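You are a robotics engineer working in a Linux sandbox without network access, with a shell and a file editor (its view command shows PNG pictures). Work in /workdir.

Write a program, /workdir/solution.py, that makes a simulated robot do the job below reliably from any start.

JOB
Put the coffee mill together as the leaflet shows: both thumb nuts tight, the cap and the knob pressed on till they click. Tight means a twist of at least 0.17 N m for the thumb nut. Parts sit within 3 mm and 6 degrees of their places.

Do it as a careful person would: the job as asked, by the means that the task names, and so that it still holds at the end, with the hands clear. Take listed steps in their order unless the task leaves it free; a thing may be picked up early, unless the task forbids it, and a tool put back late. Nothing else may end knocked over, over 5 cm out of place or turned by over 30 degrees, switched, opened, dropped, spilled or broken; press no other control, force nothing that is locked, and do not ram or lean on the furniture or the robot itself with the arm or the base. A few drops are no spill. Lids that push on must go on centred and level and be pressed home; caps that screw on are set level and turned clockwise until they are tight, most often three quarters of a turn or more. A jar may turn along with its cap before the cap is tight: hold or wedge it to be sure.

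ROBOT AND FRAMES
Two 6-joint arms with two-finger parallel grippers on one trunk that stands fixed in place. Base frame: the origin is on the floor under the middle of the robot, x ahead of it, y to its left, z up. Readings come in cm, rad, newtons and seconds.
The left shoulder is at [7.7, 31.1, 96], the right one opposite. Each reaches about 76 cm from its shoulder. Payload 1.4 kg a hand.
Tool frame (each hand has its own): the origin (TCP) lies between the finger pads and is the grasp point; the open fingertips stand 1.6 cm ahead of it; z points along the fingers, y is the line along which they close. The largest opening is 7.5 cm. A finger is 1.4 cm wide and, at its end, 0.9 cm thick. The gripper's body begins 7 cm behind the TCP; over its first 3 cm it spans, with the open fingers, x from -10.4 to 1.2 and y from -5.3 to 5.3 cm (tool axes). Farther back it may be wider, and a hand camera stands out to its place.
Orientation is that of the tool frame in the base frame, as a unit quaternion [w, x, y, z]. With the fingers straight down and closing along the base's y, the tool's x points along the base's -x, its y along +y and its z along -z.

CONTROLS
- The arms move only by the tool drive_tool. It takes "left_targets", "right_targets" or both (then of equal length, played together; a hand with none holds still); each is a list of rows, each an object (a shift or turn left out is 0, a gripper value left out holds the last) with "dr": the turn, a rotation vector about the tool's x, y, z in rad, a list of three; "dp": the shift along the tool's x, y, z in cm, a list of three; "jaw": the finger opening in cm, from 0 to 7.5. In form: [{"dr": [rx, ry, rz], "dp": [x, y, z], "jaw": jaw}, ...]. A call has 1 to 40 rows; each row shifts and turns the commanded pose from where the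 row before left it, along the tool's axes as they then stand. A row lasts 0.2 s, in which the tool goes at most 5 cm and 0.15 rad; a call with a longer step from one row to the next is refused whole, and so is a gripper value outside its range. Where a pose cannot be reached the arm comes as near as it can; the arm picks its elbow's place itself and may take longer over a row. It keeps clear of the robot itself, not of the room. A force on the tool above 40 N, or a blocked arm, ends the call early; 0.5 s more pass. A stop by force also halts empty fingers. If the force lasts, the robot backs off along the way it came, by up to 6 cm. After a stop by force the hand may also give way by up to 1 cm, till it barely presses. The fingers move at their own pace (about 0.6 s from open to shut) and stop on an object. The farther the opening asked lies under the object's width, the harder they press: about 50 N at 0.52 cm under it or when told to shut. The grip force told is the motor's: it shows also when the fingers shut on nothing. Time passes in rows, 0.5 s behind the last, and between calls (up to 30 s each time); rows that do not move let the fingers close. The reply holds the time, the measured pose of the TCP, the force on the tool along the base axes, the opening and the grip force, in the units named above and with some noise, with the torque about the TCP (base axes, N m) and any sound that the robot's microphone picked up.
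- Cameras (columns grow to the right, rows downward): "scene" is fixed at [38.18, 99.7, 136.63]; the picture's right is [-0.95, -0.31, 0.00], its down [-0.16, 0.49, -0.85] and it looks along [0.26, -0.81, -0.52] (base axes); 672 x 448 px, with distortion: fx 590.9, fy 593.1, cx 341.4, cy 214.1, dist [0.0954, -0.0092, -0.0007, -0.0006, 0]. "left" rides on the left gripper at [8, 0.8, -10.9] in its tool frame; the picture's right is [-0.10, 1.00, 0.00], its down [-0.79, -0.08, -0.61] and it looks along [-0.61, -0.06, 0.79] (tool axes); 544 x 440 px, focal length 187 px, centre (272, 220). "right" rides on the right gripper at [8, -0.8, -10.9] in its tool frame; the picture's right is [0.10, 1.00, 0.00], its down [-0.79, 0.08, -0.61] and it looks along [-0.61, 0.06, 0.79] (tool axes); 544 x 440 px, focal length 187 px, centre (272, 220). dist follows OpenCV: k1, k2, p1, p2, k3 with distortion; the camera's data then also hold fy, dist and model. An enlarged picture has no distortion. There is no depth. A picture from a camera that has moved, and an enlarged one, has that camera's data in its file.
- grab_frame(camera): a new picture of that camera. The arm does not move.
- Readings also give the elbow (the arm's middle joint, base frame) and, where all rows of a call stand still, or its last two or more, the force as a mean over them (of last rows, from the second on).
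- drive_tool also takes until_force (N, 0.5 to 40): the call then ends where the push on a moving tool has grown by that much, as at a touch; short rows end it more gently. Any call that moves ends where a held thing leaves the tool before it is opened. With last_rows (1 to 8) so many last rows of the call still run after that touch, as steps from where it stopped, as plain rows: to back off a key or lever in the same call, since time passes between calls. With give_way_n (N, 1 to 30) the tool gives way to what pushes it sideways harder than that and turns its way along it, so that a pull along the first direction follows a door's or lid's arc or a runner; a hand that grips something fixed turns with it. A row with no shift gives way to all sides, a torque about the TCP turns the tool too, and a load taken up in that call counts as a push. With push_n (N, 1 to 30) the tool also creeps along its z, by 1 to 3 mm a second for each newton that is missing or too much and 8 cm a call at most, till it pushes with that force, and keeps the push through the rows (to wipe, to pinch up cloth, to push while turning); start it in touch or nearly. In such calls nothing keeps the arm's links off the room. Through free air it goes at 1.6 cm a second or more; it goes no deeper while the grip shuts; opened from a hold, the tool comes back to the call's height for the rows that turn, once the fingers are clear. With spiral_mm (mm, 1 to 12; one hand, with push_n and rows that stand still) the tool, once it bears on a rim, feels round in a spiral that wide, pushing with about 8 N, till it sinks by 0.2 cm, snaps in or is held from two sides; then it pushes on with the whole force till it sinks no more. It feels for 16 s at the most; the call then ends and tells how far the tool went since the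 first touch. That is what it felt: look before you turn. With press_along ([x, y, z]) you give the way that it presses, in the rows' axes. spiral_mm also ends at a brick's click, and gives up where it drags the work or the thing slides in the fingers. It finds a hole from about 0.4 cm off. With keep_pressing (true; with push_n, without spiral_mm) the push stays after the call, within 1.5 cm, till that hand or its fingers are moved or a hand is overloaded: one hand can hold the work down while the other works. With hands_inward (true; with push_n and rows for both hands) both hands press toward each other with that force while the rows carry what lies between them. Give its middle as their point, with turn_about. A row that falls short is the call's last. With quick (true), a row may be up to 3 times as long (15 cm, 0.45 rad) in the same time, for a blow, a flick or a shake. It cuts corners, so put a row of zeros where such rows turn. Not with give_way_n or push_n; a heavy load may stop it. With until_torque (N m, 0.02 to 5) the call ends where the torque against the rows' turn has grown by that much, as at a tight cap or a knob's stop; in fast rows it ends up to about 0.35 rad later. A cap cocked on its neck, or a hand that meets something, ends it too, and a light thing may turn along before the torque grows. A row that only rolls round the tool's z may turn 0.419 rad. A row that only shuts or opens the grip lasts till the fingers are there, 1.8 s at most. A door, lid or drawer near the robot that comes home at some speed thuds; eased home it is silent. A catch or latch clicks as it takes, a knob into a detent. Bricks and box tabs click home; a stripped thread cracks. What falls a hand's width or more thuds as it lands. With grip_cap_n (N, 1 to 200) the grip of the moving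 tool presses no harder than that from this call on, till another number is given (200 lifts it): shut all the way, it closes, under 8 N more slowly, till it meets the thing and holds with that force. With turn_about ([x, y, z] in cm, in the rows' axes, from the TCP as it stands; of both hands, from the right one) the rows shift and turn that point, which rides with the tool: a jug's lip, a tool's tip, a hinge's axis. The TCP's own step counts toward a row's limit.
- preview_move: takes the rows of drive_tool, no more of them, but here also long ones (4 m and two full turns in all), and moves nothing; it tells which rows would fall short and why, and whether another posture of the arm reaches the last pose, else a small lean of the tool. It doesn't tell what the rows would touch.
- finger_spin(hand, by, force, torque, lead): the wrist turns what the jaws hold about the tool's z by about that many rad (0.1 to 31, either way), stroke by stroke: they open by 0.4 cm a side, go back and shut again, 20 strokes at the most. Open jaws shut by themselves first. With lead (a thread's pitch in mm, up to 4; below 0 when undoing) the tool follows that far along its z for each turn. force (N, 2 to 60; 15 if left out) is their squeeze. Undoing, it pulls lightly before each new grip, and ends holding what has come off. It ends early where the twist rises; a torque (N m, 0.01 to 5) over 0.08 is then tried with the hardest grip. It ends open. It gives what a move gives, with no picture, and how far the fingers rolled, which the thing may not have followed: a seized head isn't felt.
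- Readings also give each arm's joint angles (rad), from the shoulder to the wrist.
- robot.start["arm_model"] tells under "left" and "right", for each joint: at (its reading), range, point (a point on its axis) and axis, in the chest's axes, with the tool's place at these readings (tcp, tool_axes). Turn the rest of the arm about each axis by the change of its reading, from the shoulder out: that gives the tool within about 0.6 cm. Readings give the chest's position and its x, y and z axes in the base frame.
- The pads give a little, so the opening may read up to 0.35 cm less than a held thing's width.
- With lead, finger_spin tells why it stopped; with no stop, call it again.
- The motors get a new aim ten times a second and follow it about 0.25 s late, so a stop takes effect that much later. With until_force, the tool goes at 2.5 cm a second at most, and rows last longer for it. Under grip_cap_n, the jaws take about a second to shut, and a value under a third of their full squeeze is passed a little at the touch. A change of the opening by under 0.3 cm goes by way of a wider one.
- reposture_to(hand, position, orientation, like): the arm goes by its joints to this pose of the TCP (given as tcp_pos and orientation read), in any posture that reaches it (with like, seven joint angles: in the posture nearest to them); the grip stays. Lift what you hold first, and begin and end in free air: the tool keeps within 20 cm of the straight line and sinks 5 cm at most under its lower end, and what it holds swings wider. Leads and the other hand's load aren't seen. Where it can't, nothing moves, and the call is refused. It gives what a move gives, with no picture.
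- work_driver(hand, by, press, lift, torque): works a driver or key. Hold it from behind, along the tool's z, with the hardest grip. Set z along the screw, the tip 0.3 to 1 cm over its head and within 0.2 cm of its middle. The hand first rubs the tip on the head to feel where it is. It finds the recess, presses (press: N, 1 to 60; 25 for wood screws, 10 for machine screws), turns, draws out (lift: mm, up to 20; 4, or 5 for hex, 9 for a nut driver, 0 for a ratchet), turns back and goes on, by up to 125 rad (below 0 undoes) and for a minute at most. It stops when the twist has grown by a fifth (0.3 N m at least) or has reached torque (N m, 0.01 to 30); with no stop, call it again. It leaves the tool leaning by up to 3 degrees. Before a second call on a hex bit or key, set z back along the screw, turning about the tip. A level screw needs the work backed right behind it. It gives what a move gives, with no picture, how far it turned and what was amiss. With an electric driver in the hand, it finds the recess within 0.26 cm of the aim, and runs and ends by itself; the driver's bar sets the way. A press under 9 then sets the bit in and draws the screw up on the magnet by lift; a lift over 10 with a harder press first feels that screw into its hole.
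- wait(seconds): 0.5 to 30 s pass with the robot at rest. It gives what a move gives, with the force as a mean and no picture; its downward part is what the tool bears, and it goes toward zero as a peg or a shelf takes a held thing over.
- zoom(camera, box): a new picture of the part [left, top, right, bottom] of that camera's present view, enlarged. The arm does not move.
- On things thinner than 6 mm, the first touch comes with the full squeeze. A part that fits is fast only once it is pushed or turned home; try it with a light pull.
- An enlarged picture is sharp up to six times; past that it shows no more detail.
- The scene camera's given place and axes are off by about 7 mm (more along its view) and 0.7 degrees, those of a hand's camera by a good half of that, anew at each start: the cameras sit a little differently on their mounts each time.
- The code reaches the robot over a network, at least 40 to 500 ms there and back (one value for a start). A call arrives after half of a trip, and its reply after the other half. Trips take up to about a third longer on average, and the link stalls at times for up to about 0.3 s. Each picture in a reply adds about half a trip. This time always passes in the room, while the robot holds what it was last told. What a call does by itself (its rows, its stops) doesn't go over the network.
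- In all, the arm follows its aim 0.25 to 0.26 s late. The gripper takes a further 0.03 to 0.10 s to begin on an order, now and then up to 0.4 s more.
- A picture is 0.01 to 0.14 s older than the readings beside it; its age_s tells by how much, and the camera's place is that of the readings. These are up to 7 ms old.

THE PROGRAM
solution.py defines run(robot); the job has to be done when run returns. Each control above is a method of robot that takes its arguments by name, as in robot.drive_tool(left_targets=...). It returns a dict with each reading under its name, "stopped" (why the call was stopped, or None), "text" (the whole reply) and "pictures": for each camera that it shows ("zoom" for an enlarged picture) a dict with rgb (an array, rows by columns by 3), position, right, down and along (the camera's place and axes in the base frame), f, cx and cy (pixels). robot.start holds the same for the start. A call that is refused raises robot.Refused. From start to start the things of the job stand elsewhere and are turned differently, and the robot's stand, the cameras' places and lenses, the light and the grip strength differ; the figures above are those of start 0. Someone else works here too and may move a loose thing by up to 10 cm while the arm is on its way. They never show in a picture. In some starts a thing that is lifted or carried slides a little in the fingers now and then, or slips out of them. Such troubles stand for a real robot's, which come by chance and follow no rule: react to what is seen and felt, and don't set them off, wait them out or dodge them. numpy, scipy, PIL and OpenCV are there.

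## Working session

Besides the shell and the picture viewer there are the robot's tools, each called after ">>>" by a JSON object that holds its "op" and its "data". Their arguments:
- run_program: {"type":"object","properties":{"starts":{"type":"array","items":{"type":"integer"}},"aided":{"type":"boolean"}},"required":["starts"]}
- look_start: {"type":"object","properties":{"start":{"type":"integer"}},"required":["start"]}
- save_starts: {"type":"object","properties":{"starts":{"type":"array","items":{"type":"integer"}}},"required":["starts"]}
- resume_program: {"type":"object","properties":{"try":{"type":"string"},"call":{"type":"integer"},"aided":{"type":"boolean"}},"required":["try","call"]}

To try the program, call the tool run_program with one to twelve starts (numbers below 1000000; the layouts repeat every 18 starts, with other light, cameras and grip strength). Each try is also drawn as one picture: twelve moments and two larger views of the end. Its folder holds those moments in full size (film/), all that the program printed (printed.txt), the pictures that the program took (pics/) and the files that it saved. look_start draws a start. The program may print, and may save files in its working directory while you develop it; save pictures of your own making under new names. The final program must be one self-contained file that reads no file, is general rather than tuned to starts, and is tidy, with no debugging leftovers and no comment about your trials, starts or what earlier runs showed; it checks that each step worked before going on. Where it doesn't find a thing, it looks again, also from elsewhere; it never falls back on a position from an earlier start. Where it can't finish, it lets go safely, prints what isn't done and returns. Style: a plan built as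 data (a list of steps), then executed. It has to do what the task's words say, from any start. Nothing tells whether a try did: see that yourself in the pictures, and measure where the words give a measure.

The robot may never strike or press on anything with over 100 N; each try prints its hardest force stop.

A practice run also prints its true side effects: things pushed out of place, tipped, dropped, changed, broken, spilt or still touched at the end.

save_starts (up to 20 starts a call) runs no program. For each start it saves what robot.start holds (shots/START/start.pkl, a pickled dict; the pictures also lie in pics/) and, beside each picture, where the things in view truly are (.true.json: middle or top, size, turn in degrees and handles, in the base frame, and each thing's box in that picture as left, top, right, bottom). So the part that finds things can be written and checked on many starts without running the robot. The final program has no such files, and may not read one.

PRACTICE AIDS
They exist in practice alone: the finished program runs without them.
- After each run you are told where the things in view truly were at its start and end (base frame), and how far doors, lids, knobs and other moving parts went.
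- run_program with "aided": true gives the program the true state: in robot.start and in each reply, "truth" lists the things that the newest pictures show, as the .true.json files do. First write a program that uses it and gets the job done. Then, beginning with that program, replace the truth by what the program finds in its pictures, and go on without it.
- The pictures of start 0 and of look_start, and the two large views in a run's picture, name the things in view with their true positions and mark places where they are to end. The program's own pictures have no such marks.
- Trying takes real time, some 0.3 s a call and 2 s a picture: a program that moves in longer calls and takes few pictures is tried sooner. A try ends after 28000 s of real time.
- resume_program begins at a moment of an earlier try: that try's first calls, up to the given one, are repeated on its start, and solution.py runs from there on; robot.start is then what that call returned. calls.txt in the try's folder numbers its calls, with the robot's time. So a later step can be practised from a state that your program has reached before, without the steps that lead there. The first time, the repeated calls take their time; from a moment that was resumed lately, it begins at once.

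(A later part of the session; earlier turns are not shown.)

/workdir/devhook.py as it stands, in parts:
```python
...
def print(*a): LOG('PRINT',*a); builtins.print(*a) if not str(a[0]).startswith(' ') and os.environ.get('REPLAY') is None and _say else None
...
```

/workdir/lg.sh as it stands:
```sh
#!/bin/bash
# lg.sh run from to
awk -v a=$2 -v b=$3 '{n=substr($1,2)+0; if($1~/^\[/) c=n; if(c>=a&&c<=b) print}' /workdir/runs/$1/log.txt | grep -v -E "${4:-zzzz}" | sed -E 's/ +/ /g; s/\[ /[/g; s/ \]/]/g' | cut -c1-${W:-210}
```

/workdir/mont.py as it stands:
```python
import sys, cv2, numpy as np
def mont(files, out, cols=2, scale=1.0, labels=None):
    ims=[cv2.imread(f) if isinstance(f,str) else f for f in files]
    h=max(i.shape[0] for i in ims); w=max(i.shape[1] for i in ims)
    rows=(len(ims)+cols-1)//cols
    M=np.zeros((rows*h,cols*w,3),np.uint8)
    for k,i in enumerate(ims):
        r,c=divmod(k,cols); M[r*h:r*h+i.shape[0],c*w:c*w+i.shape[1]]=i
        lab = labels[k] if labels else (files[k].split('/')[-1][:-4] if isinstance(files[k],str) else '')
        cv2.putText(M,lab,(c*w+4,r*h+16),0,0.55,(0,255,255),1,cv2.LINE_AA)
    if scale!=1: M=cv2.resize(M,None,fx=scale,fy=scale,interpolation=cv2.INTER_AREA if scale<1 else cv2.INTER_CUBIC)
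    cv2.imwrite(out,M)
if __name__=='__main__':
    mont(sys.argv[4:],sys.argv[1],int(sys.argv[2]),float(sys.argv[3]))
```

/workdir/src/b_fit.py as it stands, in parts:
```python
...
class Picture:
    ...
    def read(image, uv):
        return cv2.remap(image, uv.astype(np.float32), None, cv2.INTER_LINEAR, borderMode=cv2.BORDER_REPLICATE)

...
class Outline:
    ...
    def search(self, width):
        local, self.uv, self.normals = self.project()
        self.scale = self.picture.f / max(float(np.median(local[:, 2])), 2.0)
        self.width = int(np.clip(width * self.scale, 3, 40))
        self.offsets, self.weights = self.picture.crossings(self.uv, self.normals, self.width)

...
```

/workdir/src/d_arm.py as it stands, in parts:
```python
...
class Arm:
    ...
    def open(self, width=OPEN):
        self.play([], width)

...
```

```bash
cd /workdir; cat devhook.py devmore.py | head -230
```

```text
# ======== dev hooks
import pickle, time, sys, os, traceback, builtins
np.set_printoptions(precision=2,suppress=True,linewidth=200)
_log=open('log.txt','w'); _calls=[0]; _clock=[0.]
def LOG(*a): builtins.print(f'[{_calls[0]} {_clock[0]:.0f}s]',*a,file=_log,flush=True)
def print(*a): LOG('PRINT',*a); builtins.print(*a) if not str(a[0]).startswith(' ') and os.environ.get('REPLAY') is None and _say else None
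_say=True
class Proxy:
    def __init__(s,robot):
        s._r=robot; s.start=robot.start; s.Refused=robot.Refused; s._f=open('replies.pkl','wb') if not isinstance(robot,Replay) else None
        s._keep('start',{},robot.start)
    def _keep(s,name,kw,r):
        if not s._f: return
        r=dict(r); r['pictures']={k:{**v,'rgb':cv2.imencode('.png',v['rgb'],[cv2.IMWRITE_PNG_COMPRESSION,1])[1]} for k,v in r.get('pictures',{}).items()}
        pickle.dump((name,kw,r),s._f); s._f.flush()
    def __getattr__(s,name):
        def call(**kw):
            r=getattr(s._r,name)(**kw); _calls[0]+=1; _clock[0]=r.get('clock',_clock[0]); s._keep(name,kw,r)
            extra=[l for l in r.get('text','').split('\n') if not l.startswith(('left_','right_','clock','chest','left joints','right joints')) and l.strip()]
            if name=='drive_tool' and (extra or r.get('stopped')): LOG('   TEXT',extra,r.get('stopped'))
            return r
        return call
class Replay:
    class Refused(Exception): pass
        s.f=open(path,'rb'); s.start=s.next()[2]
    def next(s):
        name,kw,r=pickle.load(s.f)
        for v in r['pictures'].values(): v['rgb']=cv2.imdecode(v['rgb'],1)
        return name,kw,r
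    def __getattr__(s,name):
        def call(**kw):
            n,_,r=s.next()
            if n!=name: raise SystemExit(f'replay diverged at {_calls[0]}: wanted {name}, had {n}')
            return r
        return call
def overlay(outlines,name,flip=True):
    pics=[]
    for o in outlines:
        if o.picture not in pics: pics.append(o.picture)
    ims=[]
    for p in pics:
        im=(255*np.clip(p.rgb[:,:,::-1]/max(60,np.quantile(p.rgb[::4,::4],.995)),0,1)**.65).astype(np.uint8).copy()
        for o in outlines:
            if o.picture is p:
                t=o.misfit(Fit.noise(o)+.3)[1]
                for (u,v),tt in zip(o.project()[1],t): cv2.circle(im,(int(u*16),int(v*16)),13,(0,255,0) if tt>.5 else (255,0,255),-1,cv2.LINE_AA,4)
        ims.append(im[::-1,::-1])
    if ims:
        os.makedirs('ov',exist_ok=True); cv2.imwrite(f'ov/{_calls[0]:04d}_{name.replace(" ","_")}.jpg',np.hstack(ims),[cv2.IMWRITE_JPEG_QUALITY,88])
_last={}
_fit_init=Fit.__init__
def _fi(s,*a,**k): _fit_init(s,*a,**k); _last['fit']=s
Fit.__init__=_fi
def hook(cls,name,after):
    if not hasattr(cls,name): return
    f=getattr(cls,name)
    def g(s,*a,**k):
        t=time.process_time(); r=f(s,*a,**k); _last['cpu']=time.process_time()-t; after(s,r,*a,**k); return r
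    setattr(cls,name,g)
_learn=Arm.learn
def _l(s,fit):
    before=s.prior()[0]; seen=s.T; _learn(s,fit); g=gap_between(before,seen)
    LOG('  learn',s.side,'surprise',g[:3],g[3:]/DEG,'rest',norm(gap_between(seen,s.T)[:3]).__round__(3),{b.name:round(fit.match(b),2) for b in fit.support})
    overlay(fit.outlines,'learn_'+s.side) if 'ovl' in DEV_ARGS else None
Arm.learn=_l
hook(Arm,'play',lambda s,r,aims,*a,**k:LOG('   play',s.side,len(aims),'at',s.T[:3,3],'lag',s.lag/DEG,'sag',s.sag/DEG,'F',s.force,'jaw',s.jaw))
_settle=Arm.settle
def _s(s,target,side,ahead,turn,point,*a,**k):
    ride=apply(inv(s.T),point); n=_calls[0]; r=_settle(s,target,side,ahead,turn,point,*a,**k)
    LOG('  settle',r,_calls[0]-n,gap_between(s.T,target,apply(s.T,ride))*[1,1,1,57.3,57.3,57.3]); return r
Arm.settle=_s
hook(Bench,'place_camera',lambda s,r,arm:LOG('camera',arm.side,arm.camera.T[:3,3],round(_last['fit'].match(arm.fingers),2)))
hook(Bench,'find_part',lambda s,r,arm,kind,*a,**k:LOG('find',kind.name,None if r is None else r.place,'cpu %.1f'%_last['cpu']))
def _ex(s,r,arm,part,*a,**k):
    f=_last['fit']; 
    if not f.outlines: return
    p=f.outlines[-1].picture; pts=apply(part.world,part.kind.skin); pts=pts[~part.shape.hides(apply(inv(part.world),p.camera.place),part.kind.skin)]
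    LOG('  examine',part.name,round(r,2),part.place,round(yaw_of(part.world)/DEG,1),'hue',np.median(hues(p.read(p.smooth,p.project(pts)[None])[0]),axis=0)); overlay(f.outlines,'examine_'+part.name)
hook(Bench,'examine',_ex)
exec(open('/workdir/devmore.py').read())
_run=run
def run(robot):
    t=time.process_time()
    try: _run(Proxy(robot))
    except Exception: LOG(traceback.format_exc()); builtins.print(traceback.format_exc()[-130:])
    LOG('cpu',time.process_time()-t)
if __name__=='__main__' and os.environ.get('REPLAY'): run(Replay(os.environ['REPLAY']))
import types,io
def G(g): return np.r_[g[:3],g[3:]/DEG]
def _mod():
    m=types.ModuleType(__name__); m.__dict__.update(globals()); sys.modules[__name__]=m
_named={**{'k'+k:v for k,v in KINDS.items()},**{'s'+k:v.shape for k,v in KINDS.items()},**{k:v for k,v in globals().items() if isinstance(v,Shape)}}
class _P(pickle.Pickler):
    def persistent_id(s,o):
        if isinstance(o,Proxy): return 'robot'
        if isinstance(o,(Shape,Kind,Seat)): return next((k for k,v in _named.items() if v is o),None)
def save_state(bench,name):
    if __name__!='__main__': _mod()
    os.makedirs('st',exist_ok=True)
    with open(f'st/{_calls[0]}.pkl','wb') as f: _P(f).dump(bench)
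    LOG('STATE',name,_calls[0])
def load_state(path,robot=None):
    class U(pickle.Unpickler):
        def persistent_load(s,k): return robot if k=='robot' else _named[k]
        def find_class(s,m,n): return globals()[n] if n in globals() and m in('<run_path>','__main__','solution') else super().find_class(m,n)
    b=U(open(path,'rb')).load()
    return b
def before(cls,name,f0):
    if not hasattr(cls,name): return
    f=getattr(cls,name)
    def g(s,*a,**k): f0(s,*a,**k); return f(s,*a,**k)
    setattr(cls,name,g)
_best=best_of
def best_of(*a,**k):
    r=_best(*a,**k); _last['fit']=r[1] or _last.get('fit'); return r
Part.clicked=False
PLAN=build_plan(); build_plan=lambda:PLAN
_named.update({'seat%d'%k:st[1] for k,st in enumerate(PLAN)})
def _pre(action):
    def f(s,seat):
        if sys._getframe(2).f_code.co_name not in ('execute','experiment'): return
        s.dev_step=[k for k,st in enumerate(PLAN) if st[0]==action and st[1] is seat][0]; save_state(s,seat.part); LOG('=== STEP',action,seat.part)
    return f
if 'quick' in DEV_ARGS:
    def _t(s,seat): s.part_in(seat).attach(s.mill)
    Assembler.tighten=_t
if 'soft' in DEV_ARGS:
    _tight=Assembler.tighten
    def _t(s,seat):
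        try: _tight(s,seat)
        except Exception as e:
            LOG(traceback.format_exc()); print('soft: tighten failed: '+str(e)[:80]); s.recover(seat,e)
    Assembler.tighten=_t
for _a in {a for a,_ in PLAN}: before(Assembler,_a,_pre(_a))
before(Handler,'grip',lambda s,part,g:LOG('pick',part.name,g.arm.side,'score %.2f'%g.score,'tilt %.0f'%(180-lean_of(g.hold)/DEG),'heads',np.array([heading_of(g.source@g.hold),heading_of(g.goal@g.hold)])/DEG))
hook(Planner,'route',lambda s,r,arm,*a:LOG(' route',arm.side,[T[:3,3].round().tolist() for T in r],'cpu %.1f'%_last['cpu']))
def inhand(arm):
    p=arm.held; T=inv(pose(arm.T[:3,3],heading_of(arm.T)))@p.world; c=apply(inv(pose(arm.T[:3,3],heading_of(arm.T))),apply(arm.T,FINGER_CORNER))
    return np.r_[apply(T,p.kind.grip)-c,T[:2,2]/DEG,yaw_of(T)/DEG]
def _ins(s,r,arm,*a,**k): LOG('  inspect',r,'inhand',inhand(arm)); overlay(_last['fit'].outlines,'inspect')
hook(Handler,'inspect',_ins)
def inmill(s,T): T=inv(s.mill.T)@T; return np.r_[T[:3,3],T[:2,2]/DEG,yaw_of(T)/DEG]
def _si(s,r,arm,step,*a,**k):
    f=_last['fit']; LOG('  sight',{b.name:[round(float(t.mean()),2) for t in v] for b,v in f.support.items()},'inhand',inhand(arm),'part',inmill(s,arm.held.world),'guide',inmill(s,s.guide(step).world)); overlay(f.outlines,'sight')
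hook(Assembler,'sight',_si)
_feed=Fitter.feed
def _fd(arm,*a):
    r=_feed(arm,*a); LOG('  feed %.2f'%r,arm.force); return r
Fitter.feed=staticmethod(_fd)
def _ch(s,r,arm,part,*a,**k): LOG('CHECK',part.name,r,round(s.distance(part,a[0]),2),round(_last['fit'].match(part),2),inmill(s,part.world)); overlay(_last['fit'].outlines,'check')
hook(Assembler,'locate',_ch)
_state=[a for a in DEV_ARGS if a.endswith('.pkl')]
if _state:
    def run(robot):
        bench=load_state(_state[0],robot); _calls[0]=int(os.path.basename(_state[0])[:-4])
        execute(bench,PLAN[bench.dev_step:])
_exp=[a for a in DEV_ARGS if a.endswith('.py')]
if _exp:
    exec(open(_exp[0]).read())
if _exp and _state:
    def run(robot):
        bench=load_state(_state[0],robot); _calls[0]=int(os.path.basename(_state[0])[:-4])
        experiment(bench,robot)
```

```bash
cd /workdir; ls runs/024_start42/ov | awk -F_ '$1>=351 && $1<=580' | tr '\n' ' '; python mont.py v/a.png 1 1.0 runs/024_start42/ov/0365_sight.jpg runs/024_start42/ov/0465_sight.jpg
```

```text
0351_inspect.jpg 0358_inspect.jpg 0361_sight.jpg 0365_sight.jpg 0376_sight.jpg 0392_sight.jpg 0405_sight.jpg 0421_sight.jpg 0432_sight.jpg 0443_sight.jpg 0456_inspect.jpg 0459_sight.jpg 0465_sight.jpg 0481_sight.jpg 0495_sight.jpg 0507_sight.jpg 0520_sight.jpg 0533_sight.jpg 0545_sight.jpg 0560_inspect.jpg 0563_sight.jpg 0568_sight.jpg 
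```

View /workdir/v/a.png

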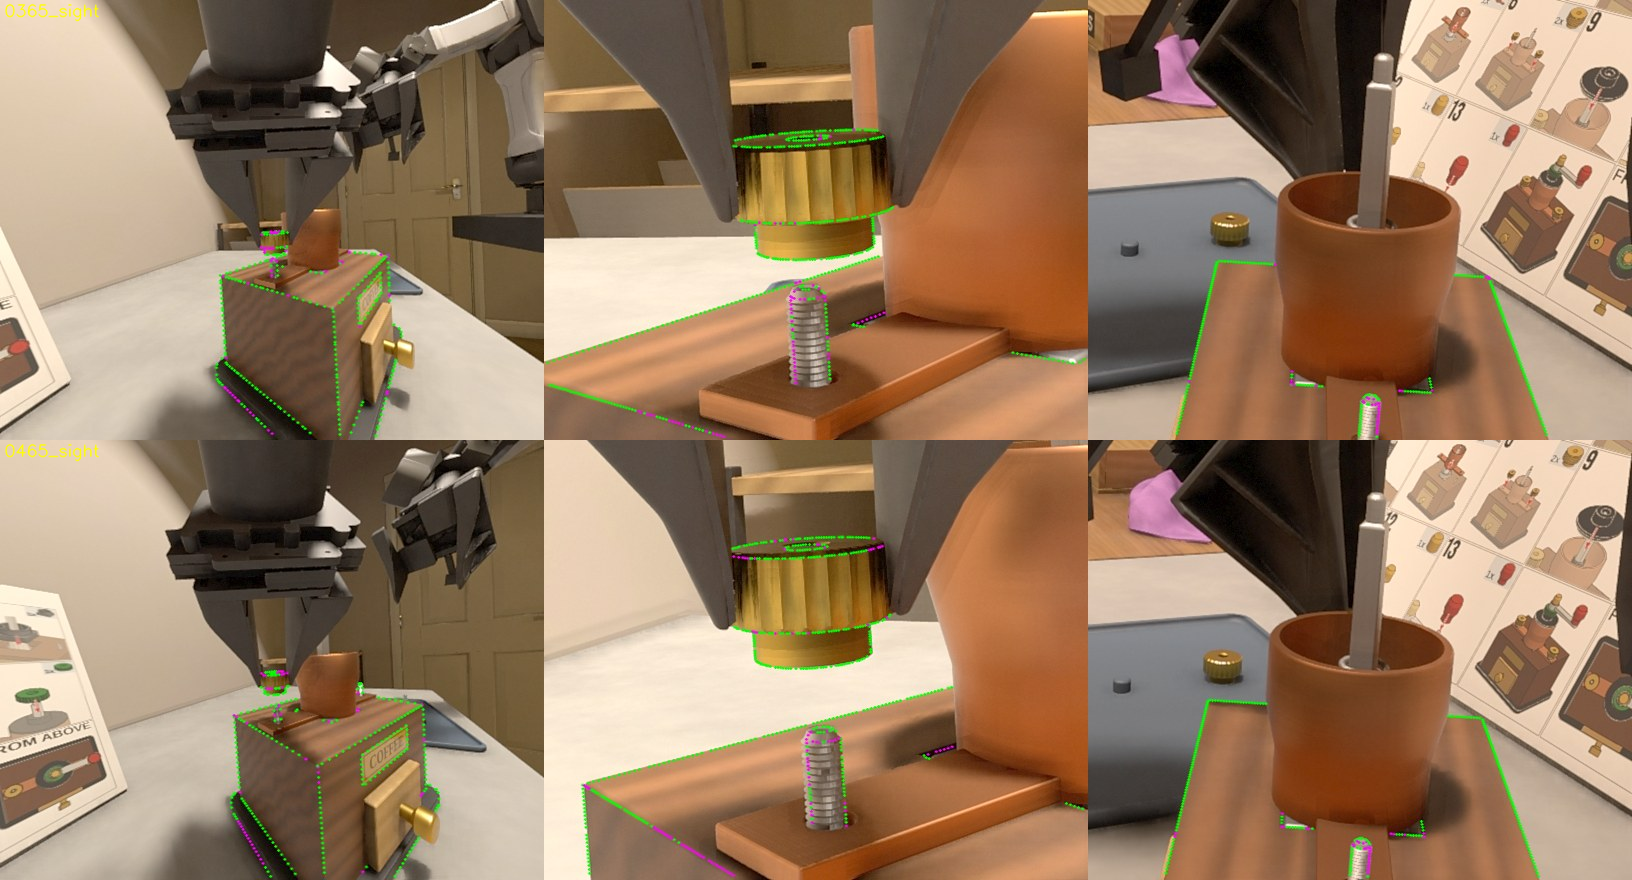

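```bash
cd /workdir; python - <<'E'
import cv2,numpy as np
ims=[]
for n in ('0351_inspect','0358_inspect','0456_inspect','0560_inspect'):
    ims.append(cv2.imread(f'runs/024_start42/ov/{n}.jpg')[:,:544])
row1=np.hstack(ims)
row2=np.hstack([cv2.imread(f'runs/024_start42/ov/{n}_sight.jpg')[:,544:1088] for n in ('0392','0405','0545','0568')])
cv2.imwrite('v/a.png',cv2.resize(np.vstack([row1,row2]),None,fx=.8,fy=.8))
E
W=190 ./lg.sh 024_start42 556 700 "learn|orient|Fit|play" | head -60
```

```text
[556 694s] feed 0.46 [1.8 -0.5 1.3]
[557 695s] PRINT fit thumb nut: the thumb nut does not go in
[557 695s] STATE thumb nut 557
[557 695s] === STEP fit thumb nut
[557 695s] route left [[57.0, 13.0, 89.0]] cpu 0.7
[560 697s] inspect 0.7775237257058564 inhand [0.28 0.01 -0.15 -1.56 0.7 1.41]
[563 697s] sight {'thumb nut': [0.7, 0.79, 0.32], 'mill': [0.77, 0.61, 0.77]} inhand [0.3 0.01 -0.15 -1.29 0.72 1.28] part [-6.18 -0.72 13.25 -1.06 -1.03 74.75] guide [0. 0. 0. 0. 0. 0.]
[564 701s] settle True 1 [0.04 0.01 -0.17 0.21 0.75 -0.29]
[568 702s] sight {'thumb nut': [0.68, 0.8], 'mill': [0.75, 0.65, 0.76]} inhand [0.28 0.01 -0.16 0.37 0.11 1.21] part [-5.93 -0.26 11.77 -0. 0.39 75.22] guide [0. 0. 0. 0. 0. 0.]
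[571 706s] settle True 3 [-0.02 -0.04 0.01 -0.06 -0.25 0.25]
[575 710s] feed -0.11 [-0.6 0.9 4.4]
[584 716s] CHECK thumb nut True 0.69 0.62 [-6. -0.1 10.54 0.09 0.3 76.91]
[584 716s] STATE thumb nut 584
[584 716s] === STEP tighten thumb nut
[584 716s] stroke left 60 -11.531300825949652 -79.53130082594964
[584 716s] route left [[55.0, 15.0, 90.0]] cpu 0.8
[587 722s] examine thumb nut 0.69 [58.39 11.57 84.54] -45.5 hue [0.34 -0.73]
[589 726s] settle True 0 [-0.1 -0.08 -0.06 0.13 0.04 -0.1]
[591 732s] run 0.06 2.31 [-1. -0.6 0.1] [-0. -0. -0.19]
[593 740s] run 0.08 2.18 [-1.9 -0.8 -1.2] [0.02 0.1 -0.27]
[595 748s] run 0.05 2.29 [-1.8 -0.2 1.] [0.02 0.1 -0.26]
[597 756s] run 0.12 2.18 [-2.6 -1.4 1.1] [-0.01 -0.06 -0.14]
[599 764s] run 0.09 2.32 [-0.9 -1.4 0.6] [0.03 0.03 -0.15]
[601 772s] run 0.07 2.18 [-3.7 -0.2 1.1] [0.03 -0.14 0.05]
[603 780s] run 0.09 2.33 [-1.4 -1.9 -0.5] [0.02 0.07 -0.23]
[605 788s] run 0.07 2.17 [-3.1 -0.8 0.5] [0.03 -0.02 -0.26]
[607 788s] gauge 0.4766975528078632 0.670769139495447
[609 797s] run 0.1 2.33 [-0.7 -1.2 -0.2] [0.01 0.22 -0.26]
[611 805s] run 0.07 2.18 [-2.4 0.2 0.2] [-0. -0.01 -0.01]
[613 813s] run 0.05 2.33 [-2.2 -0.3 0.8] [-0. 0.14 -0.2]
[615 821s] run 0.06 2.18 [-2.8 -1.1 1.2] [0.03 0.04 -0.16]
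[617 828s] run 0.1 2.32 [-0.8 -0.7 0.4] [-0.02 0.03 -0.1]
[619 836s] run 0.02 2.18 [1. -1.1 -0.1] [0.02 -0.03 -0.08]
[621 844s] run 0.07 2.33 [-1.3 -1.7 0.1] [-0. 0.05 -0.18]
[623 852s] run 0.07 2.17 [-2.5 -1.4 1.] [-0.03 -0.12 -0.01]
[625 852s] gauge 0.31131049261399824 0.666796510444385
[627 861s] run 0.06 2.33 [0.4 -0.7 -0.2] [0.04 0.21 -0.15]
[629 869s] run 0.09 2.18 [-3. -0.3 1.4] [0.02 -0.09 -0.08]
[631 877s] run 0.08 2.3 [-2.8 -0.1 0.4] [0.03 0.06 -0.14]
[633 885s] run 0.08 2.17 [-2.8 -0.8 0.6] [0. -0.04 0.01]
[635 893s] run 0.05 2.32 [-1.2 -1.1 0.2] [-0.01 0.07 -0.22]
[637 901s] run 0.0 2.17 [0.8 -0.3 0.] [0.04 -0.07 -0.09]
[639 909s] run 0.06 2.3 [-1.2 -0.5 0.3] [-0.02 0.04 -0.2]
[641 917s] run 0.11 2.16 [-4. -0.7 1.7] [0.06 0.05 -0.12]
[643 917s] gauge 0.11410119915990435 0.6957476267661149
[645 926s] run 0.08 2.32 [-1. -1.3 0.7] [-0.02 -0.01 -0.23]
[647 934s] run 0.05 2.16 [0.4 0.3 0.3] [-0.01 0.05 -0.31]
[649 942s] run 0.07 2.3 [-1.5 -1. -0.2] [-0.01 0.08 -0.3]
[651 950s] run 0.09 2.17 [-1.3 0.1 0.1] [-0.01 0. -0.22]
[653 950s] gauge 0.012420989059151566 0.6873807145439206
[666 970s] firm [-0.1 -0.07 -0.05 -0.07 -0.03 -0.02 0.01 -0.03 -0.02 -0.02 0.04]
[668 978s] run 0.05 2.18 [-3.9 -0.2 2.3] [-0. -0.18 -0.]
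[670 986s] run 0.1 2.33 [-1.5 -0.5 0.7] [-0.01 0. -0.26]
[672 986s] gauge -0.04001689965502919 0.7516077477585711
[674 992s] TEXT ['stopped in row 1 (left hand): the held thing left the tool; the commanded pose is now the measured one'] stopped in row 1 (left hand): the held thing left the tool; the com
[674 992s] PRINT tighten thumb nut: the part slipped out of the left hand
[678 997s] STATE thumb nut 678
[678 997s] === STEP tighten thumb nut
[678 997s] stroke left 45 -19.54740259298749 -19.54740259298749
[678 997s] route left [[49.0, 13.0, 91.0], [55.0, 13.0, 90.0]] cpu 0.7
```

View /workdir/v/a.png

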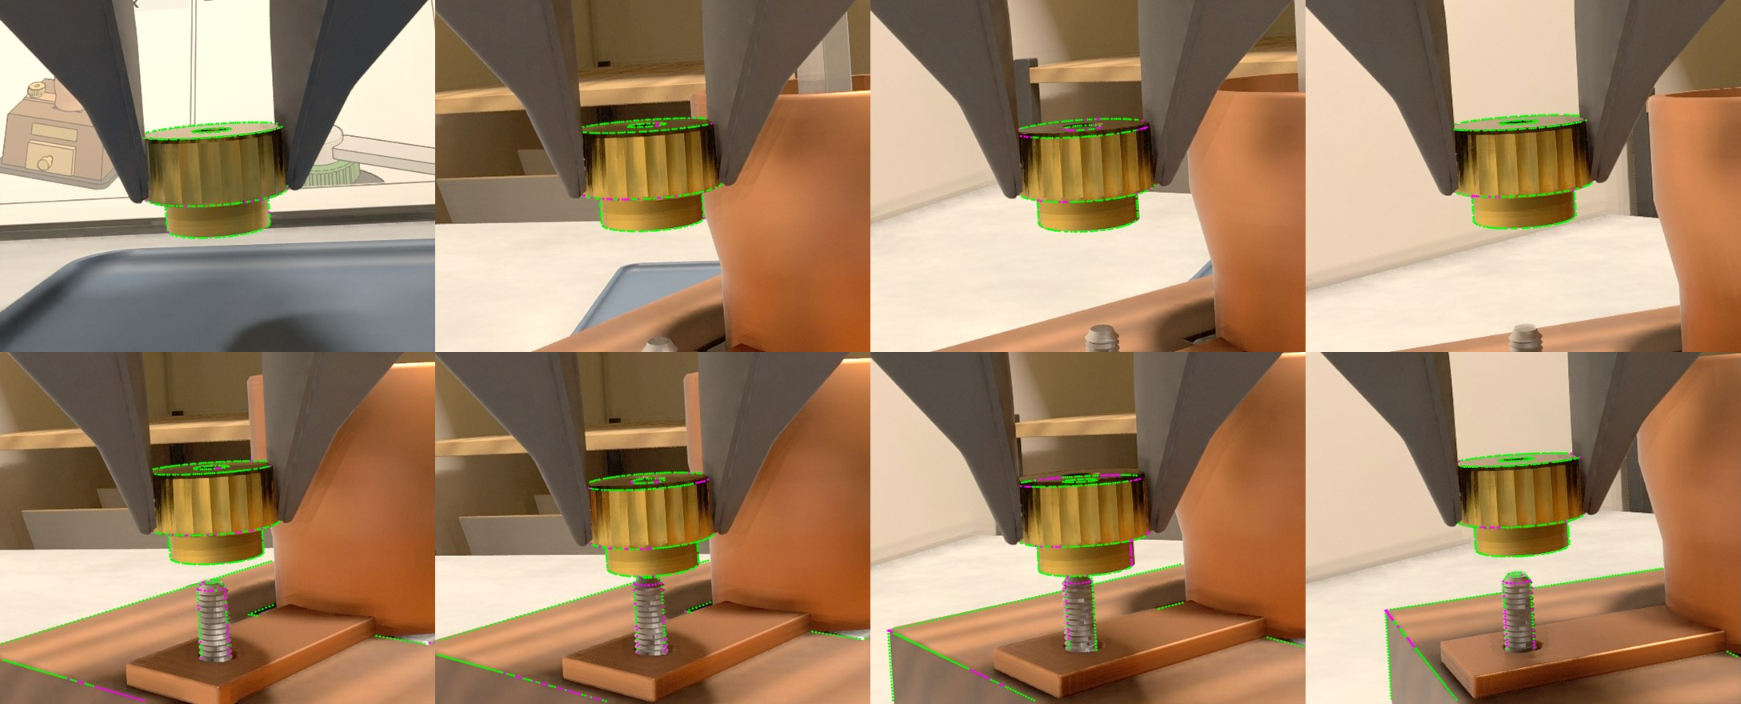

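```bash
cd /workdir; W=200 ./lg.sh 024_start43 927 950 "learn|orient|Fit" | head -50; echo; W=200 ./lg.sh 024_start31 33 240 "learn|orient|Fit|play|route" | head -64
```

```text
[927 1439s] CHECK setting ring True 0.06 0.69 [0.08 -0.19 16.59 0.52 0.88 134.16]
[927 1439s] STATE crank 927
[927 1439s] === STEP fit crank
[927 1439s] pick crank right score 0.89 tilt 50 heads [66.15 36.95]
[927 1439s] route right [[41.0, -24.0, 82.0]] cpu 0.9
[928 1449s] play right 15 at [40.92 -23.42 81.45] lag [-0.47 0.71 -1.22 1.79 -0.51 -0.84] sag [-0.01 -0.01 -0.25 0.2 -0.13 -0.08] F [-2.1 0.4 0.] jaw 7.49
[930 1449s] examine crank 0.73 [43.16 -19.66 75.58] -91.9 hue [0.03 -0.12]
[931 1451s] play right 3 at [42.48 -21.75 78.47] lag [0.21 0.48 -1.14 1.08 0.46 0.14] sag [-0.02 -0.01 -0.28 0.23 -0.14 -0.1] F [-1.2 -0.7 2.2] jaw 4.81
[932 1452s] play right 4 at [42.97 -20.83 77.16] lag [0.36 0.48 -0.84 0.44 0.41 0.36] sag [-0.02 -0.03 -0.31 0.26 -0.13 -0.12] F [-1.8 -0.6 0.7] jaw 4.81
[933 1453s] play right 1 at [42.94 -20.64 77.17] lag [0.28 0.52 -0.88 1.28 0.33 0.26] sag [-0.01 -0.05 -0.32 0.29 -0.13 -0.12] F [-0.7 -0.1 -0.6] jaw 4.81
[934 1454s] play right 1 at [42.8 -20.66 77.12] lag [0.3 0.53 -0.82 1.31 0.34 0.36] sag [-0.01 -0.05 -0.32 0.29 -0.13 -0.12] F [-0.3 -0.3 -0.1] jaw 4.81
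[934 1454s] settle True 2 [-0.1 -0.03 -0. 0.06 0.43 -0.11]
[935 1455s] play right 0 at [42.41 -20.56 77.07] lag [0.31 0.48 -0.57 -0.12 0.7 0.21] sag [-0.01 -0.05 -0.32 0.29 -0.13 -0.12] F [-1.9 -1.4 2.] jaw 2.05
[936 1456s] play right 3 at [42.55 -20.64 79.08] lag [-0.07 -0.7 -0.9 1.38 0.42 0.13] sag [-0.01 -0.05 -0.32 0.29 -0.13 -0.12] F [0.4 0.6 -1.8] jaw 2.05
[937 1456s] inspect 0.29403362917458614 inhand [-0.11 0.01 -0.02 0.46 0.82 -158.15]
[937 1456s] route right [[51.0, 5.0, 101.0], [54.0, 8.0, 98.0]] cpu 1.0
[938 1464s] play right 19 at [54.32 7.65 97.8] lag [0.17 1.45 -1.79 1.49 -0.03 0.53] sag [-0. -0.05 -0.33 0.32 -0.13 -0.12] F [-3.1 -1.8 -1.4] jaw 2.05
[940 1464s] inspect 0.24903621500246162 inhand [-0.69 0.05 -0.17 -11.41 1.14 -159.49]
[943 1464s] sight {'crank': [0.34, 0.47, 0.33], 'mill': [0.78], 'spindle': [0.44, 0.7, 0.5], 'hopper cover': [0.67, 0.51, 0.7], 'setting ring': [0.67, 0.77, 0.7]} inhand [-0.59 -0.02 -0.03 -10.52 -0.1
[944 1472s] play right 1 at [53.94 7.93 96.48] lag [-0.35 2.03 -3.05 2.1 -0.45 -0.28] sag [-0.01 -0.02 -0.36 0.34 -0.15 -0.11] F [-4. -2.2 -1.8] jaw 2.05
[944 1472s] settle False 1 [0.7 0.2 0.71 -3.83 3.6 0.83]
[944 1472s] PRINT fit crank: the right arm does not reach that far
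[944 1472s] STATE crank 944
[944 1472s] === STEP fit crank
[944 1472s] PRINT fit crank: the right hand finds no free way
[944 1472s] STATE crank 944
[944 1472s] === STEP fit crank
[944 1472s] PRINT fit crank: the right hand finds no free way
[944 1472s] STATE crank 944
[944 1472s] === STEP fit crank
[944 1472s] PRINT fit crank: the right hand finds no free way
[944 1472s] STATE crank 944
[944 1472s] === STEP fit crank
[944 1472s] PRINT fit crank: the right hand finds no free way
[944 1472s] route left [[30.0, 42.0, 100.0]] cpu 0.5
[945 1490s] play left 10 at [30.16 41.87 99.55] lag [-0.06 0.44 -1.26 1.13 0.77 0.36] sag [-0.04 0.08 -0.19 0.14 0.11 -0.03] F [-1.2 -0.9 -0.2] jaw 7.46
[945 1490s] route right [[52.0, 5.0, 100.0], [30.0, -42.0, 100.0]] cpu 0.5
[946 1497s] play right 26 at [29.71 -41.98 99.83] lag [0.01 1.5 -1.81 1.02 0.52 -0.24] sag [-0.01 -0.02 -0.36 0.34 -0.15 -0.11] F [-0.2 0.7 -2.] jaw 2.05
[946 1497s] PRINT Not done: fit crank, press_on spindle cap, press_on crank knob
[946 1497s] cpu 273.868488965

[33 60s] examine spindle cap 0.83 [52.4 -17.99 74.43] 0.0 hue [0.19 -0.86]
[33 60s] find spindle cap [52.4 -17.99 74.43] cpu 0.6
[33 60s] STATE grounds cup 33
[33 60s] === STEP fit grounds cup
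[33 60s] pick grounds cup left score 1.46 tilt 45 heads [3.18 3.72]
[36 83s] examine grounds cup 0.71 [38.64 46.7 74.56] -86.4 hue [0.39 -0.8]
[38 87s] settle True 0 [-0.01 0.05 -0.04 0.21 -0.17 0.22]
[41 90s] inspect 0.6694585747720057 inhand [0.07 0. -0.22 -0.27 -0.47 -90.34]
[47 101s] inspect 0.7076059779820255 inhand [0.06 0. -0.21 0.42 -0.05 -90.27]
[50 101s] sight {'grounds cup': [0.69, 0.7, 0.67], 'mill': [0.8, 0.68, 0.76]} inhand [0.09 -0.01 -0.22 0.41 -0.35 -90.39] part [-0.34 -16.35 0.93 0.35 0.41 -0.23] guide [0. 0. 0. 0. 0. 0.]
[51 106s] settle True 1 [-0.01 0.06 0.03 -0.16 0.3 0.08]
[55 107s] sight {'grounds cup': [0.69, 0.67, 0.68], 'mill': [0.79, 0.56, 0.74]} inhand [0.07 -0.02 -0.22 0.31 -0.37 -90.66] part [0.06 -15.01 1.33 0.37 0.31 -0.52] guide [0. 0. 0. 0. 0. 0.]
[59 112s] settle True 4 [0.01 0.02 -0.03 0.07 0.42 0.17]
[63 118s] feed 4.34 [-1.8 0.8 -2.4]
[67 119s] sight {'grounds cup': [0.65, 0.71, 0.64], 'mill': [0.78, 0.65, 0.74]} inhand [0.06 -0. -0.2 -0.49 -0.03 -90.14] part [-0.24 -14.88 1.25 0.03 -0.49 0.31] guide [0. 0. 0. 0. 0. 0.]
[75 128s] settle False 8 [0.23 -0.09 -0.01 0.58 0.71 0.48]
[79 134s] feed 4.29 [-1.5 0.3 -1.3]
[83 135s] sight {'grounds cup': [0.67, 0.71, 0.65], 'mill': [0.8, 0.68, 0.74]} inhand [0.07 -0. -0.21 -0.31 0.37 -90.1] part [-0.06 -14.88 1.6 -0.37 -0.31 0.1] guide [0. 0. 0. 0. 0. 0.]
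[91 143s] settle False 8 [0.28 -0.02 -0.04 1.05 0.05 0.88]
[95 149s] feed 4.12 [-2.1 1.1 -1.3]
[99 150s] sight {'grounds cup': [0.66, 0.68, 0.67], 'mill': [0.78, 0.66, 0.75]} inhand [0.07 -0.01 -0.21 0.71 -0.14 -90.12] part [-0.16 -15.23 1.41 0.14 0.71 -0.12] guide [0. 0. 0. 0. 0. 0.]
[105 156s] settle True 6 [0.11 -0.01 -0.02 0.22 0.6 0.44]
[109 162s] feed 4.21 [-2.2 1.1 -1.4]
[113 164s] sight {'grounds cup': [0.7, 0.7, 0.66], 'mill': [0.77, 0.64, 0.76]} inhand [0.06 -0. -0.2 -0.16 -0.08 -89.95] part [0.04 -14.91 1.43 0.08 -0.16 0.3] guide [0. 0. 0. 0. 0. 0.]
[121 171s] settle False 8 [0.14 -0.04 -0.05 0.52 0.13 0.89]
[125 177s] feed 4.27 [-2.5 0.6 -1.]
[129 179s] sight {'grounds cup': [0.68, 0.7, 0.64], 'mill': [0.76, 0.65, 0.75]} inhand [0.06 -0. -0.2 0.08 -0.11 -89.89] part [-0.11 -15.04 1.36 0.11 0.08 0.06] guide [0. 0. 0. 0. 0. 0.]
[137 187s] settle False 8 [0.33 -0.05 0.2 0.78 0.02 0.88]
[141 193s] feed 4.30 [-1.6 0. -1.5]
[145 194s] sight {'grounds cup': [0.68, 0.69, 0.63], 'mill': [0.78, 0.64, 0.75]} inhand [0.05 0. -0.2 -0.39 -0.02 -89.92] part [0.04 -14.97 1.25 0.02 -0.4 -0.16] guide [0. 0. 0. 0. 0. 0.]
[151 201s] settle True 6 [0.22 0.02 0.05 0.36 0.62 0.45]
[155 207s] feed 4.32 [-1.9 0.8 -0.8]
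[156 208s] PRINT fit grounds cup: the grounds cup does not go in
[156 208s] STATE grounds cup 156
[156 208s] === STEP fit grounds cup
[159 209s] inspect 0.7024521907389832 inhand [0.05 0. -0.19 -0.41 0.31 -89.75]
[162 209s] sight {'grounds cup': [0.67, 0.66, 0.68], 'mill': [0.75, 0.67, 0.77]} inhand [0.08 -0.01 -0.2 -0.32 0.1 -89.86] part [-0.07 -16.18 1.44 -0.1 -0.32 0.21] guide [0. 0. 0. 0. 0. 0.]
[162 209s] settle True 0 [0.49 -0.07 -0.03 0.08 0.33 -0.21]
[166 213s] sight {'grounds cup': [0.67, 0.69, 0.66], 'mill': [0.76, 0.65, 0.76]} inhand [0.05 0. -0.19 0.2 -0.28 -89.8] part [0.07 -15.04 1.43 0.28 0.2 -0.12] guide [0. 0. 0. 0. 0. 0.]
[167 216s] settle True 1 [0.17 -0.02 0.04 0.35 -0.24 0.5]
[176 229s] feed 0.47 [-3.7 1.4 0.1]
[180 230s] sight {'grounds cup': [0.65, 0.69, 0.62], 'mill': [0.77, 0.71, 0.69]} inhand [0.04 0.02 -0.22 0.53 -0.04 -89.46] part [-0.09 -10.62 1.37 0.05 0.53 0.1] guide [0. 0. 0. 0. 0. 0.]
[184 237s] feed 0.35 [-5.5 1.1 0.]
[188 238s] sight {'grounds cup': [0.69, 0.68, 0.59], 'mill': [0.77, 0.69, 0.7]} inhand [0.05 0.03 -0.23 0.08 -0.16 -89.33] part [-0.1 -10.38 1.41 0.16 0.08 0.13] guide [0. 0. 0. 0. 0. 0.]
[192 245s] feed 0.46 [-2.2 0.6 -1.]
[196 246s] sight {'grounds cup': [0.68, 0.69, 0.56], 'mill': [0.75, 0.69, 0.7]} inhand [0.04 0.02 -0.22 -0.02 -0.3 -89.54] part [-0.01 -10.6 1.43 0.3 -0.02 -0.19] guide [0. 0. 0. 0. 0. 0.]
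[201 254s] feed 0.39 [-4.1 1. -0.8]
[205 255s] sight {'grounds cup': [0.67, 0.7, 0.58], 'mill': [0.76, 0.68, 0.68]} inhand [0.04 0.02 -0.22 0.18 -0.16 -89.48] part [0.04 -10.47 1.33 0.17 0.18 0.17] guide [0. 0. 0. 0. 0. 0.]
[209 261s] feed 0.39 [-2.3 0.1 -1.8]
[213 262s] sight {'grounds cup': [0.66, 0.7, 0.53], 'mill': [0.78, 0.7, 0.69]} inhand [0.04 0.01 -0.22 -0.01 -0.05 -89.61] part [-0.07 -10.73 1.33 0.05 -0.01 -0.41] guide [0. 0. 0. 0. 0. 0.]
[218 270s] feed 0.38 [-2. 0. -1.2]
[222 271s] sight {'grounds cup': [0.68, 0.7, 0.59], 'mill': [0.74, 0.7, 0.69]} inhand [0.05 0.02 -0.23 0.32 -0.17 -89.43] part [-0.06 -10.55 1.42 0.17 0.32 0.38] guide [0. 0. 0. 0. 0. 0.]
[226 278s] feed 0.39 [-5.4 0.5 0.]
[227 279s] PRINT fit grounds cup: the grounds cup does not go in
[227 279s] STATE grounds cup 227
[227 279s] === STEP fit grounds cup
[230 279s] sight {'grounds cup': [0.66, 0.69, 0.61], 'mill': [0.77, 0.7, 0.7]} inhand [0.04 0.02 -0.23 -0.15 0.09 -89.44] part [-0.08 -10.36 1.31 -0.09 -0.15 0.01] guide [0. 0. 0. 0. 0. 0.]
[234 286s] feed 0.41 [-3.4 0.5 -0.5]
[238 287s] sight {'grounds cup': [0.68, 0.69, 0.59], 'mill': [0.75, 0.7, 0.69]} inhand [0.05 0.03 -0.23 0.11 0.02 -89.33] part [-0.08 -10.62 1.44 -0.02 0.11 0.27] guide [0. 0. 0. 0. 0. 0.]
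```

```bash
cd /workdir; python - <<'E'
import cv2,numpy as np
d='runs/024_start43/ov/'
row1=np.hstack([cv2.imread(d+n+'.jpg')[:,:544] for n in ('0930_examine_crank','0937_inspect','0940_inspect')])
row2=cv2.imread(d+'0943_sight.jpg')
cv2.imwrite('v/a.png',np.vstack([row1,row2]))
E
python - <<'E'
import glob,re
# nut attempts vs helper view
for run in ('022','023','024'):
  for d in sorted(glob.glob('/workdir/runs/%s_start*'%run)):
    out=[];step=None;last=None
    for l in open(d+'/log.txt'):
        if '=== STEP' in l: step=l.split('STEP ')[1].strip(); out.append('|') if step=='fit thumb nut' else None
        if step!='fit thumb nut': continue
        if ' sight ' in l:
            m=re.search(r"'thumb nut': \[(.*?)\]",l); v=m[1].split(','); ih=l.split('inhand [')[1].split()[0]; last=(v[2].strip() if len(v)>2 else '-')+'/'+ih
        if ' feed ' in l: out.append(last+('=OK' if float(l.split(' feed ')[1].split()[0])<0.3 else ''))
    if out: print(d.split('/')[-1],' '.join(out))
E
```

```text
022_start19 | 0.45/0.45 0.25/0.42 -/0.4 -/0.39 -/0.4 -/0.4 -/0.42 | -/0.45 -/0.43=OK | 0.19/0.2 0.35/0.28 0.37/0.27=OK
022_start22 | 0.47/0.41=OK | 0.54/0.02=OK
022_start26 | -/0.09=OK | 0.67/-0.04 0.67/0.1=OK
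024_start19 | 0.42/0.24=OK | 0.78/0.29 0.67/0.45=OK
024_start38 | -/-0.21=OK | 0.7/0.19=OK
024_start39 | -/-0.05 -/-0.09 -/-0.06 -/0.01 -/0. 0.75/0.06 -/0.01 | -/0.42 -/0.46=OK | 0.63/0.1=OK
024_start41 | -/0.16 -/0.15 -/0.16 -/0.15 -/0.15=OK | 0.53/0.65 0.56/0.64=OK
024_start42 | -/0.3 -/0.3 -/0.29 -/0.65 -/0.68 -/0.69 -/0.69 | -/0.72 -/0.73 -/0.81 -/0.99 -/1.07 -/0.96 -/1.05 | -/0.28=OK
024_start43 | -/0.09 -/0.08 -/0.08 -/0.08 -/0.04=OK | 0.75/0.35 0.72/0.25 0.67/0.44 0.77/0.28=OK
024_start45 | 0.49/0.26=OK | 0.66/0.24=OK
024_start46 | 0.37/0.7=OK | 0.69/-0.22=OK
024_start47 | -/0.34=OK | 0.66/0.17=OK
024_start48 | 0.65/-0.19=OK | 0.49/0.41=OK
024_start53 | 0.56/-0.03 -/-0.06 -/-0.04 -/-0.03 -/-0.03 -/-0.01 -/-0.01 | 0.53/0.01=OK | 0.57/0.19=OK
```

View /workdir/v/a.png

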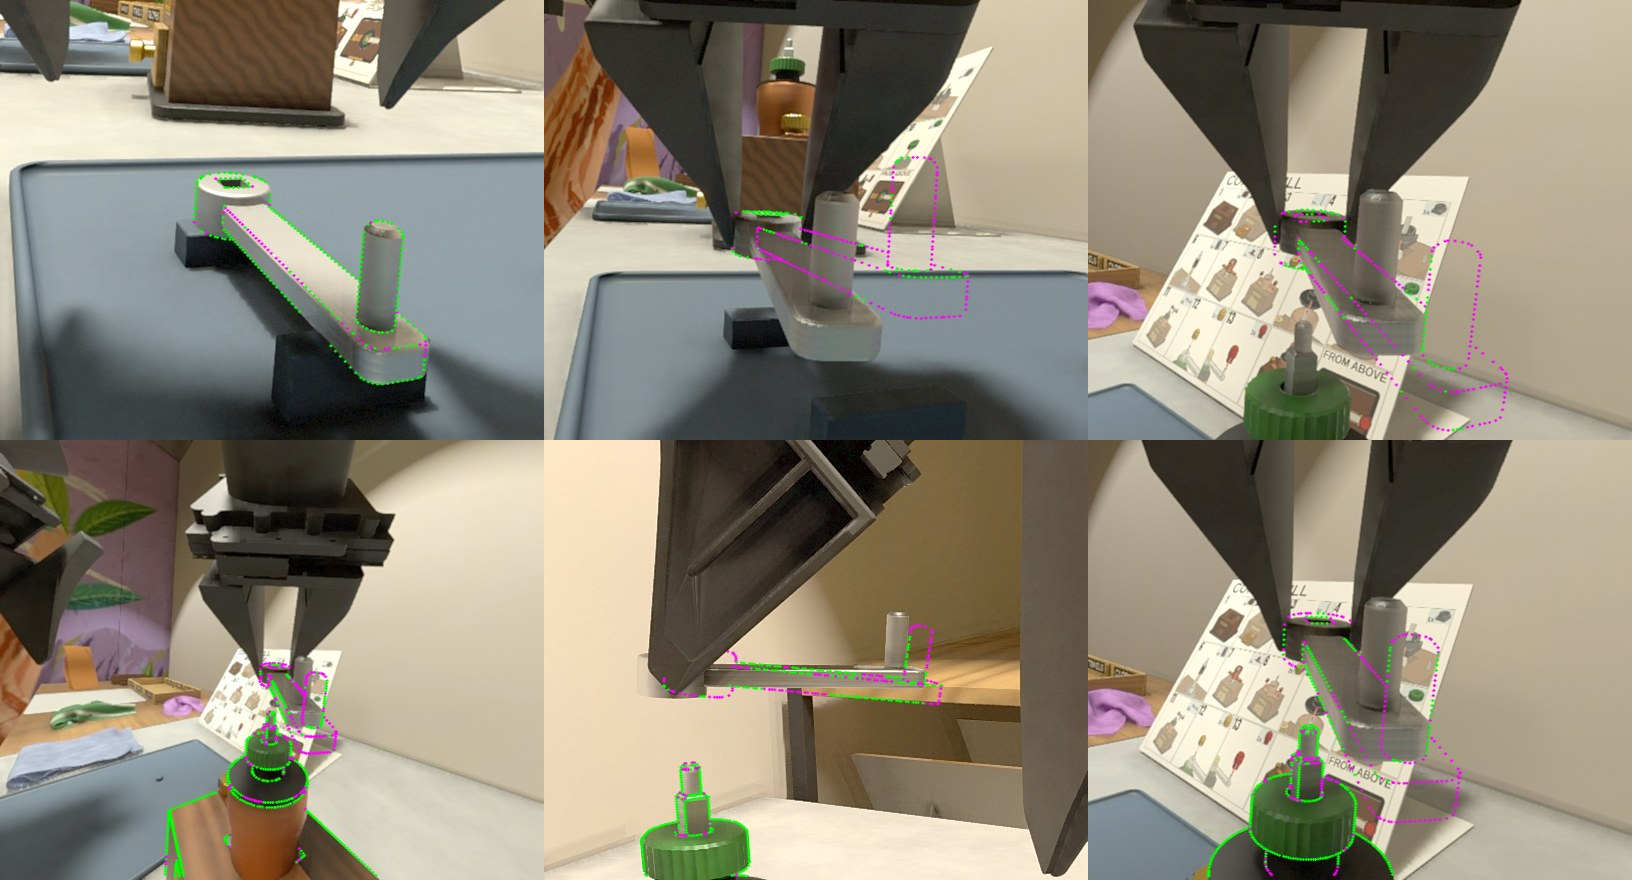

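```bash
cd /workdir; cat > /tmp/dip.py <<'E'
import glob,re,numpy as np
TR=np.array([0.28, 0.82, 0.61, 0.55, 0.38, 0.38])
rows=[]
for d in sorted(glob.glob('/workdir/runs/024_start*')):
    L=open(d+'/log.txt').read().split('\n'); step=''
    for i,l in enumerate(L):
        if '=== STEP' in l: step=l.split('STEP ')[1]
        if ' feed ' in l and 'cup' not in step:
            j=i
            while j>0 and ' settle ' not in L[j] and ' sight ' not in L[j]: j-=1
            if ' settle ' not in L[j]: continue
            k=j
            while ' play ' not in L[k]: k-=1
            def P(s): return [np.array(x.split(),float) for x in re.findall(r'\[([-\d. ]+)\]',s)]
            if L[k].split()[3]!=L[j+1].split()[3]: continue
            a,b,c=P(L[k]),P(L[j+1]),P(L[j+2])
            rows.append((a[1],b[1],c[1],b[0]-a[0],c[0]-b[0],float(l.split(' feed ')[1].split()[0]),step))
A=np.array([r[0] for r in rows]);B=np.array([r[1] for r in rows]);print(len(A))
for j in (0,2,3,4,5):
    x=np.abs(A[:,j])/TR[j]; m=np.abs(B[:,j]-A[:,j])
    print(j,[ '%.1f-%.1f n%d moved%.2f mean%.2f'%(lo,hi,s.sum(),(m[s]>.12).mean(),m[s].mean()) for lo,hi in ((0,.3),(.3,.6),(.6,.9),(.9,1.2),(1.2,1.6),(1.6,9)) if (s:=(x>=lo)&(x<hi)).sum()])
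D=np.array([r[3] for r in rows]); print('dip xy',np.quantile(np.hypot(D[:,0],D[:,1]),[.25,.5,.75,.9]),'z',np.quantile(D[:,2],[.1,.5,.9]))
D=np.array([r[4] for r in rows]); print('brace xy',np.quantile(np.hypot(D[:,0],D[:,1]),[.25,.5,.75,.9]))
E
python /tmp/dip.py
```

```text
184
0 ['0.0-0.3 n50 moved0.14 mean0.05', '0.3-0.6 n48 moved0.02 mean0.05', '0.6-0.9 n45 moved0.02 mean0.04', '0.9-1.2 n19 moved0.11 mean0.06', '1.2-1.6 n19 moved0.32 mean0.09', '1.6-9.0 n3 moved0.33 mean0.05']
2 ['0.0-0.3 n47 moved0.34 mean0.13', '0.3-0.6 n35 moved0.31 mean0.14', '0.6-0.9 n43 moved0.44 mean0.17', '0.9-1.2 n24 moved0.62 mean0.21', '1.2-1.6 n14 moved0.79 mean0.29', '1.6-9.0 n21 moved0.52 mean0.26']
3 ['0.0-0.3 n24 moved0.54 mean0.17', '0.3-0.6 n33 moved0.67 mean0.21', '0.6-0.9 n41 moved0.61 mean0.23', '0.9-1.2 n36 moved0.53 mean0.20', '1.2-1.6 n26 moved0.73 mean0.30', '1.6-9.0 n24 moved0.75 mean0.31']
4 ['0.0-0.3 n24 moved0.08 mean0.05', '0.3-0.6 n23 moved0.17 mean0.06', '0.6-0.9 n40 moved0.35 mean0.09', '0.9-1.2 n31 moved0.35 mean0.11', '1.2-1.6 n34 moved0.50 mean0.13', '1.6-9.0 n32 moved0.56 mean0.17']
5 ['0.0-0.3 n17 moved0.24 mean0.06', '0.3-0.6 n41 moved0.15 mean0.06', '0.6-0.9 n49 moved0.22 mean0.08', '0.9-1.2 n38 moved0.39 mean0.13', '1.2-1.6 n31 moved0.58 mean0.18', '1.6-9.0 n8 moved0.38 mean0.18']
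dip xy [0.06403124 0.10123957 0.15353838 0.2       ] z [-1.09 -0.71 -0.36]
brace xy [0.04868034 0.07447941 0.13674214 0.19283641]
```

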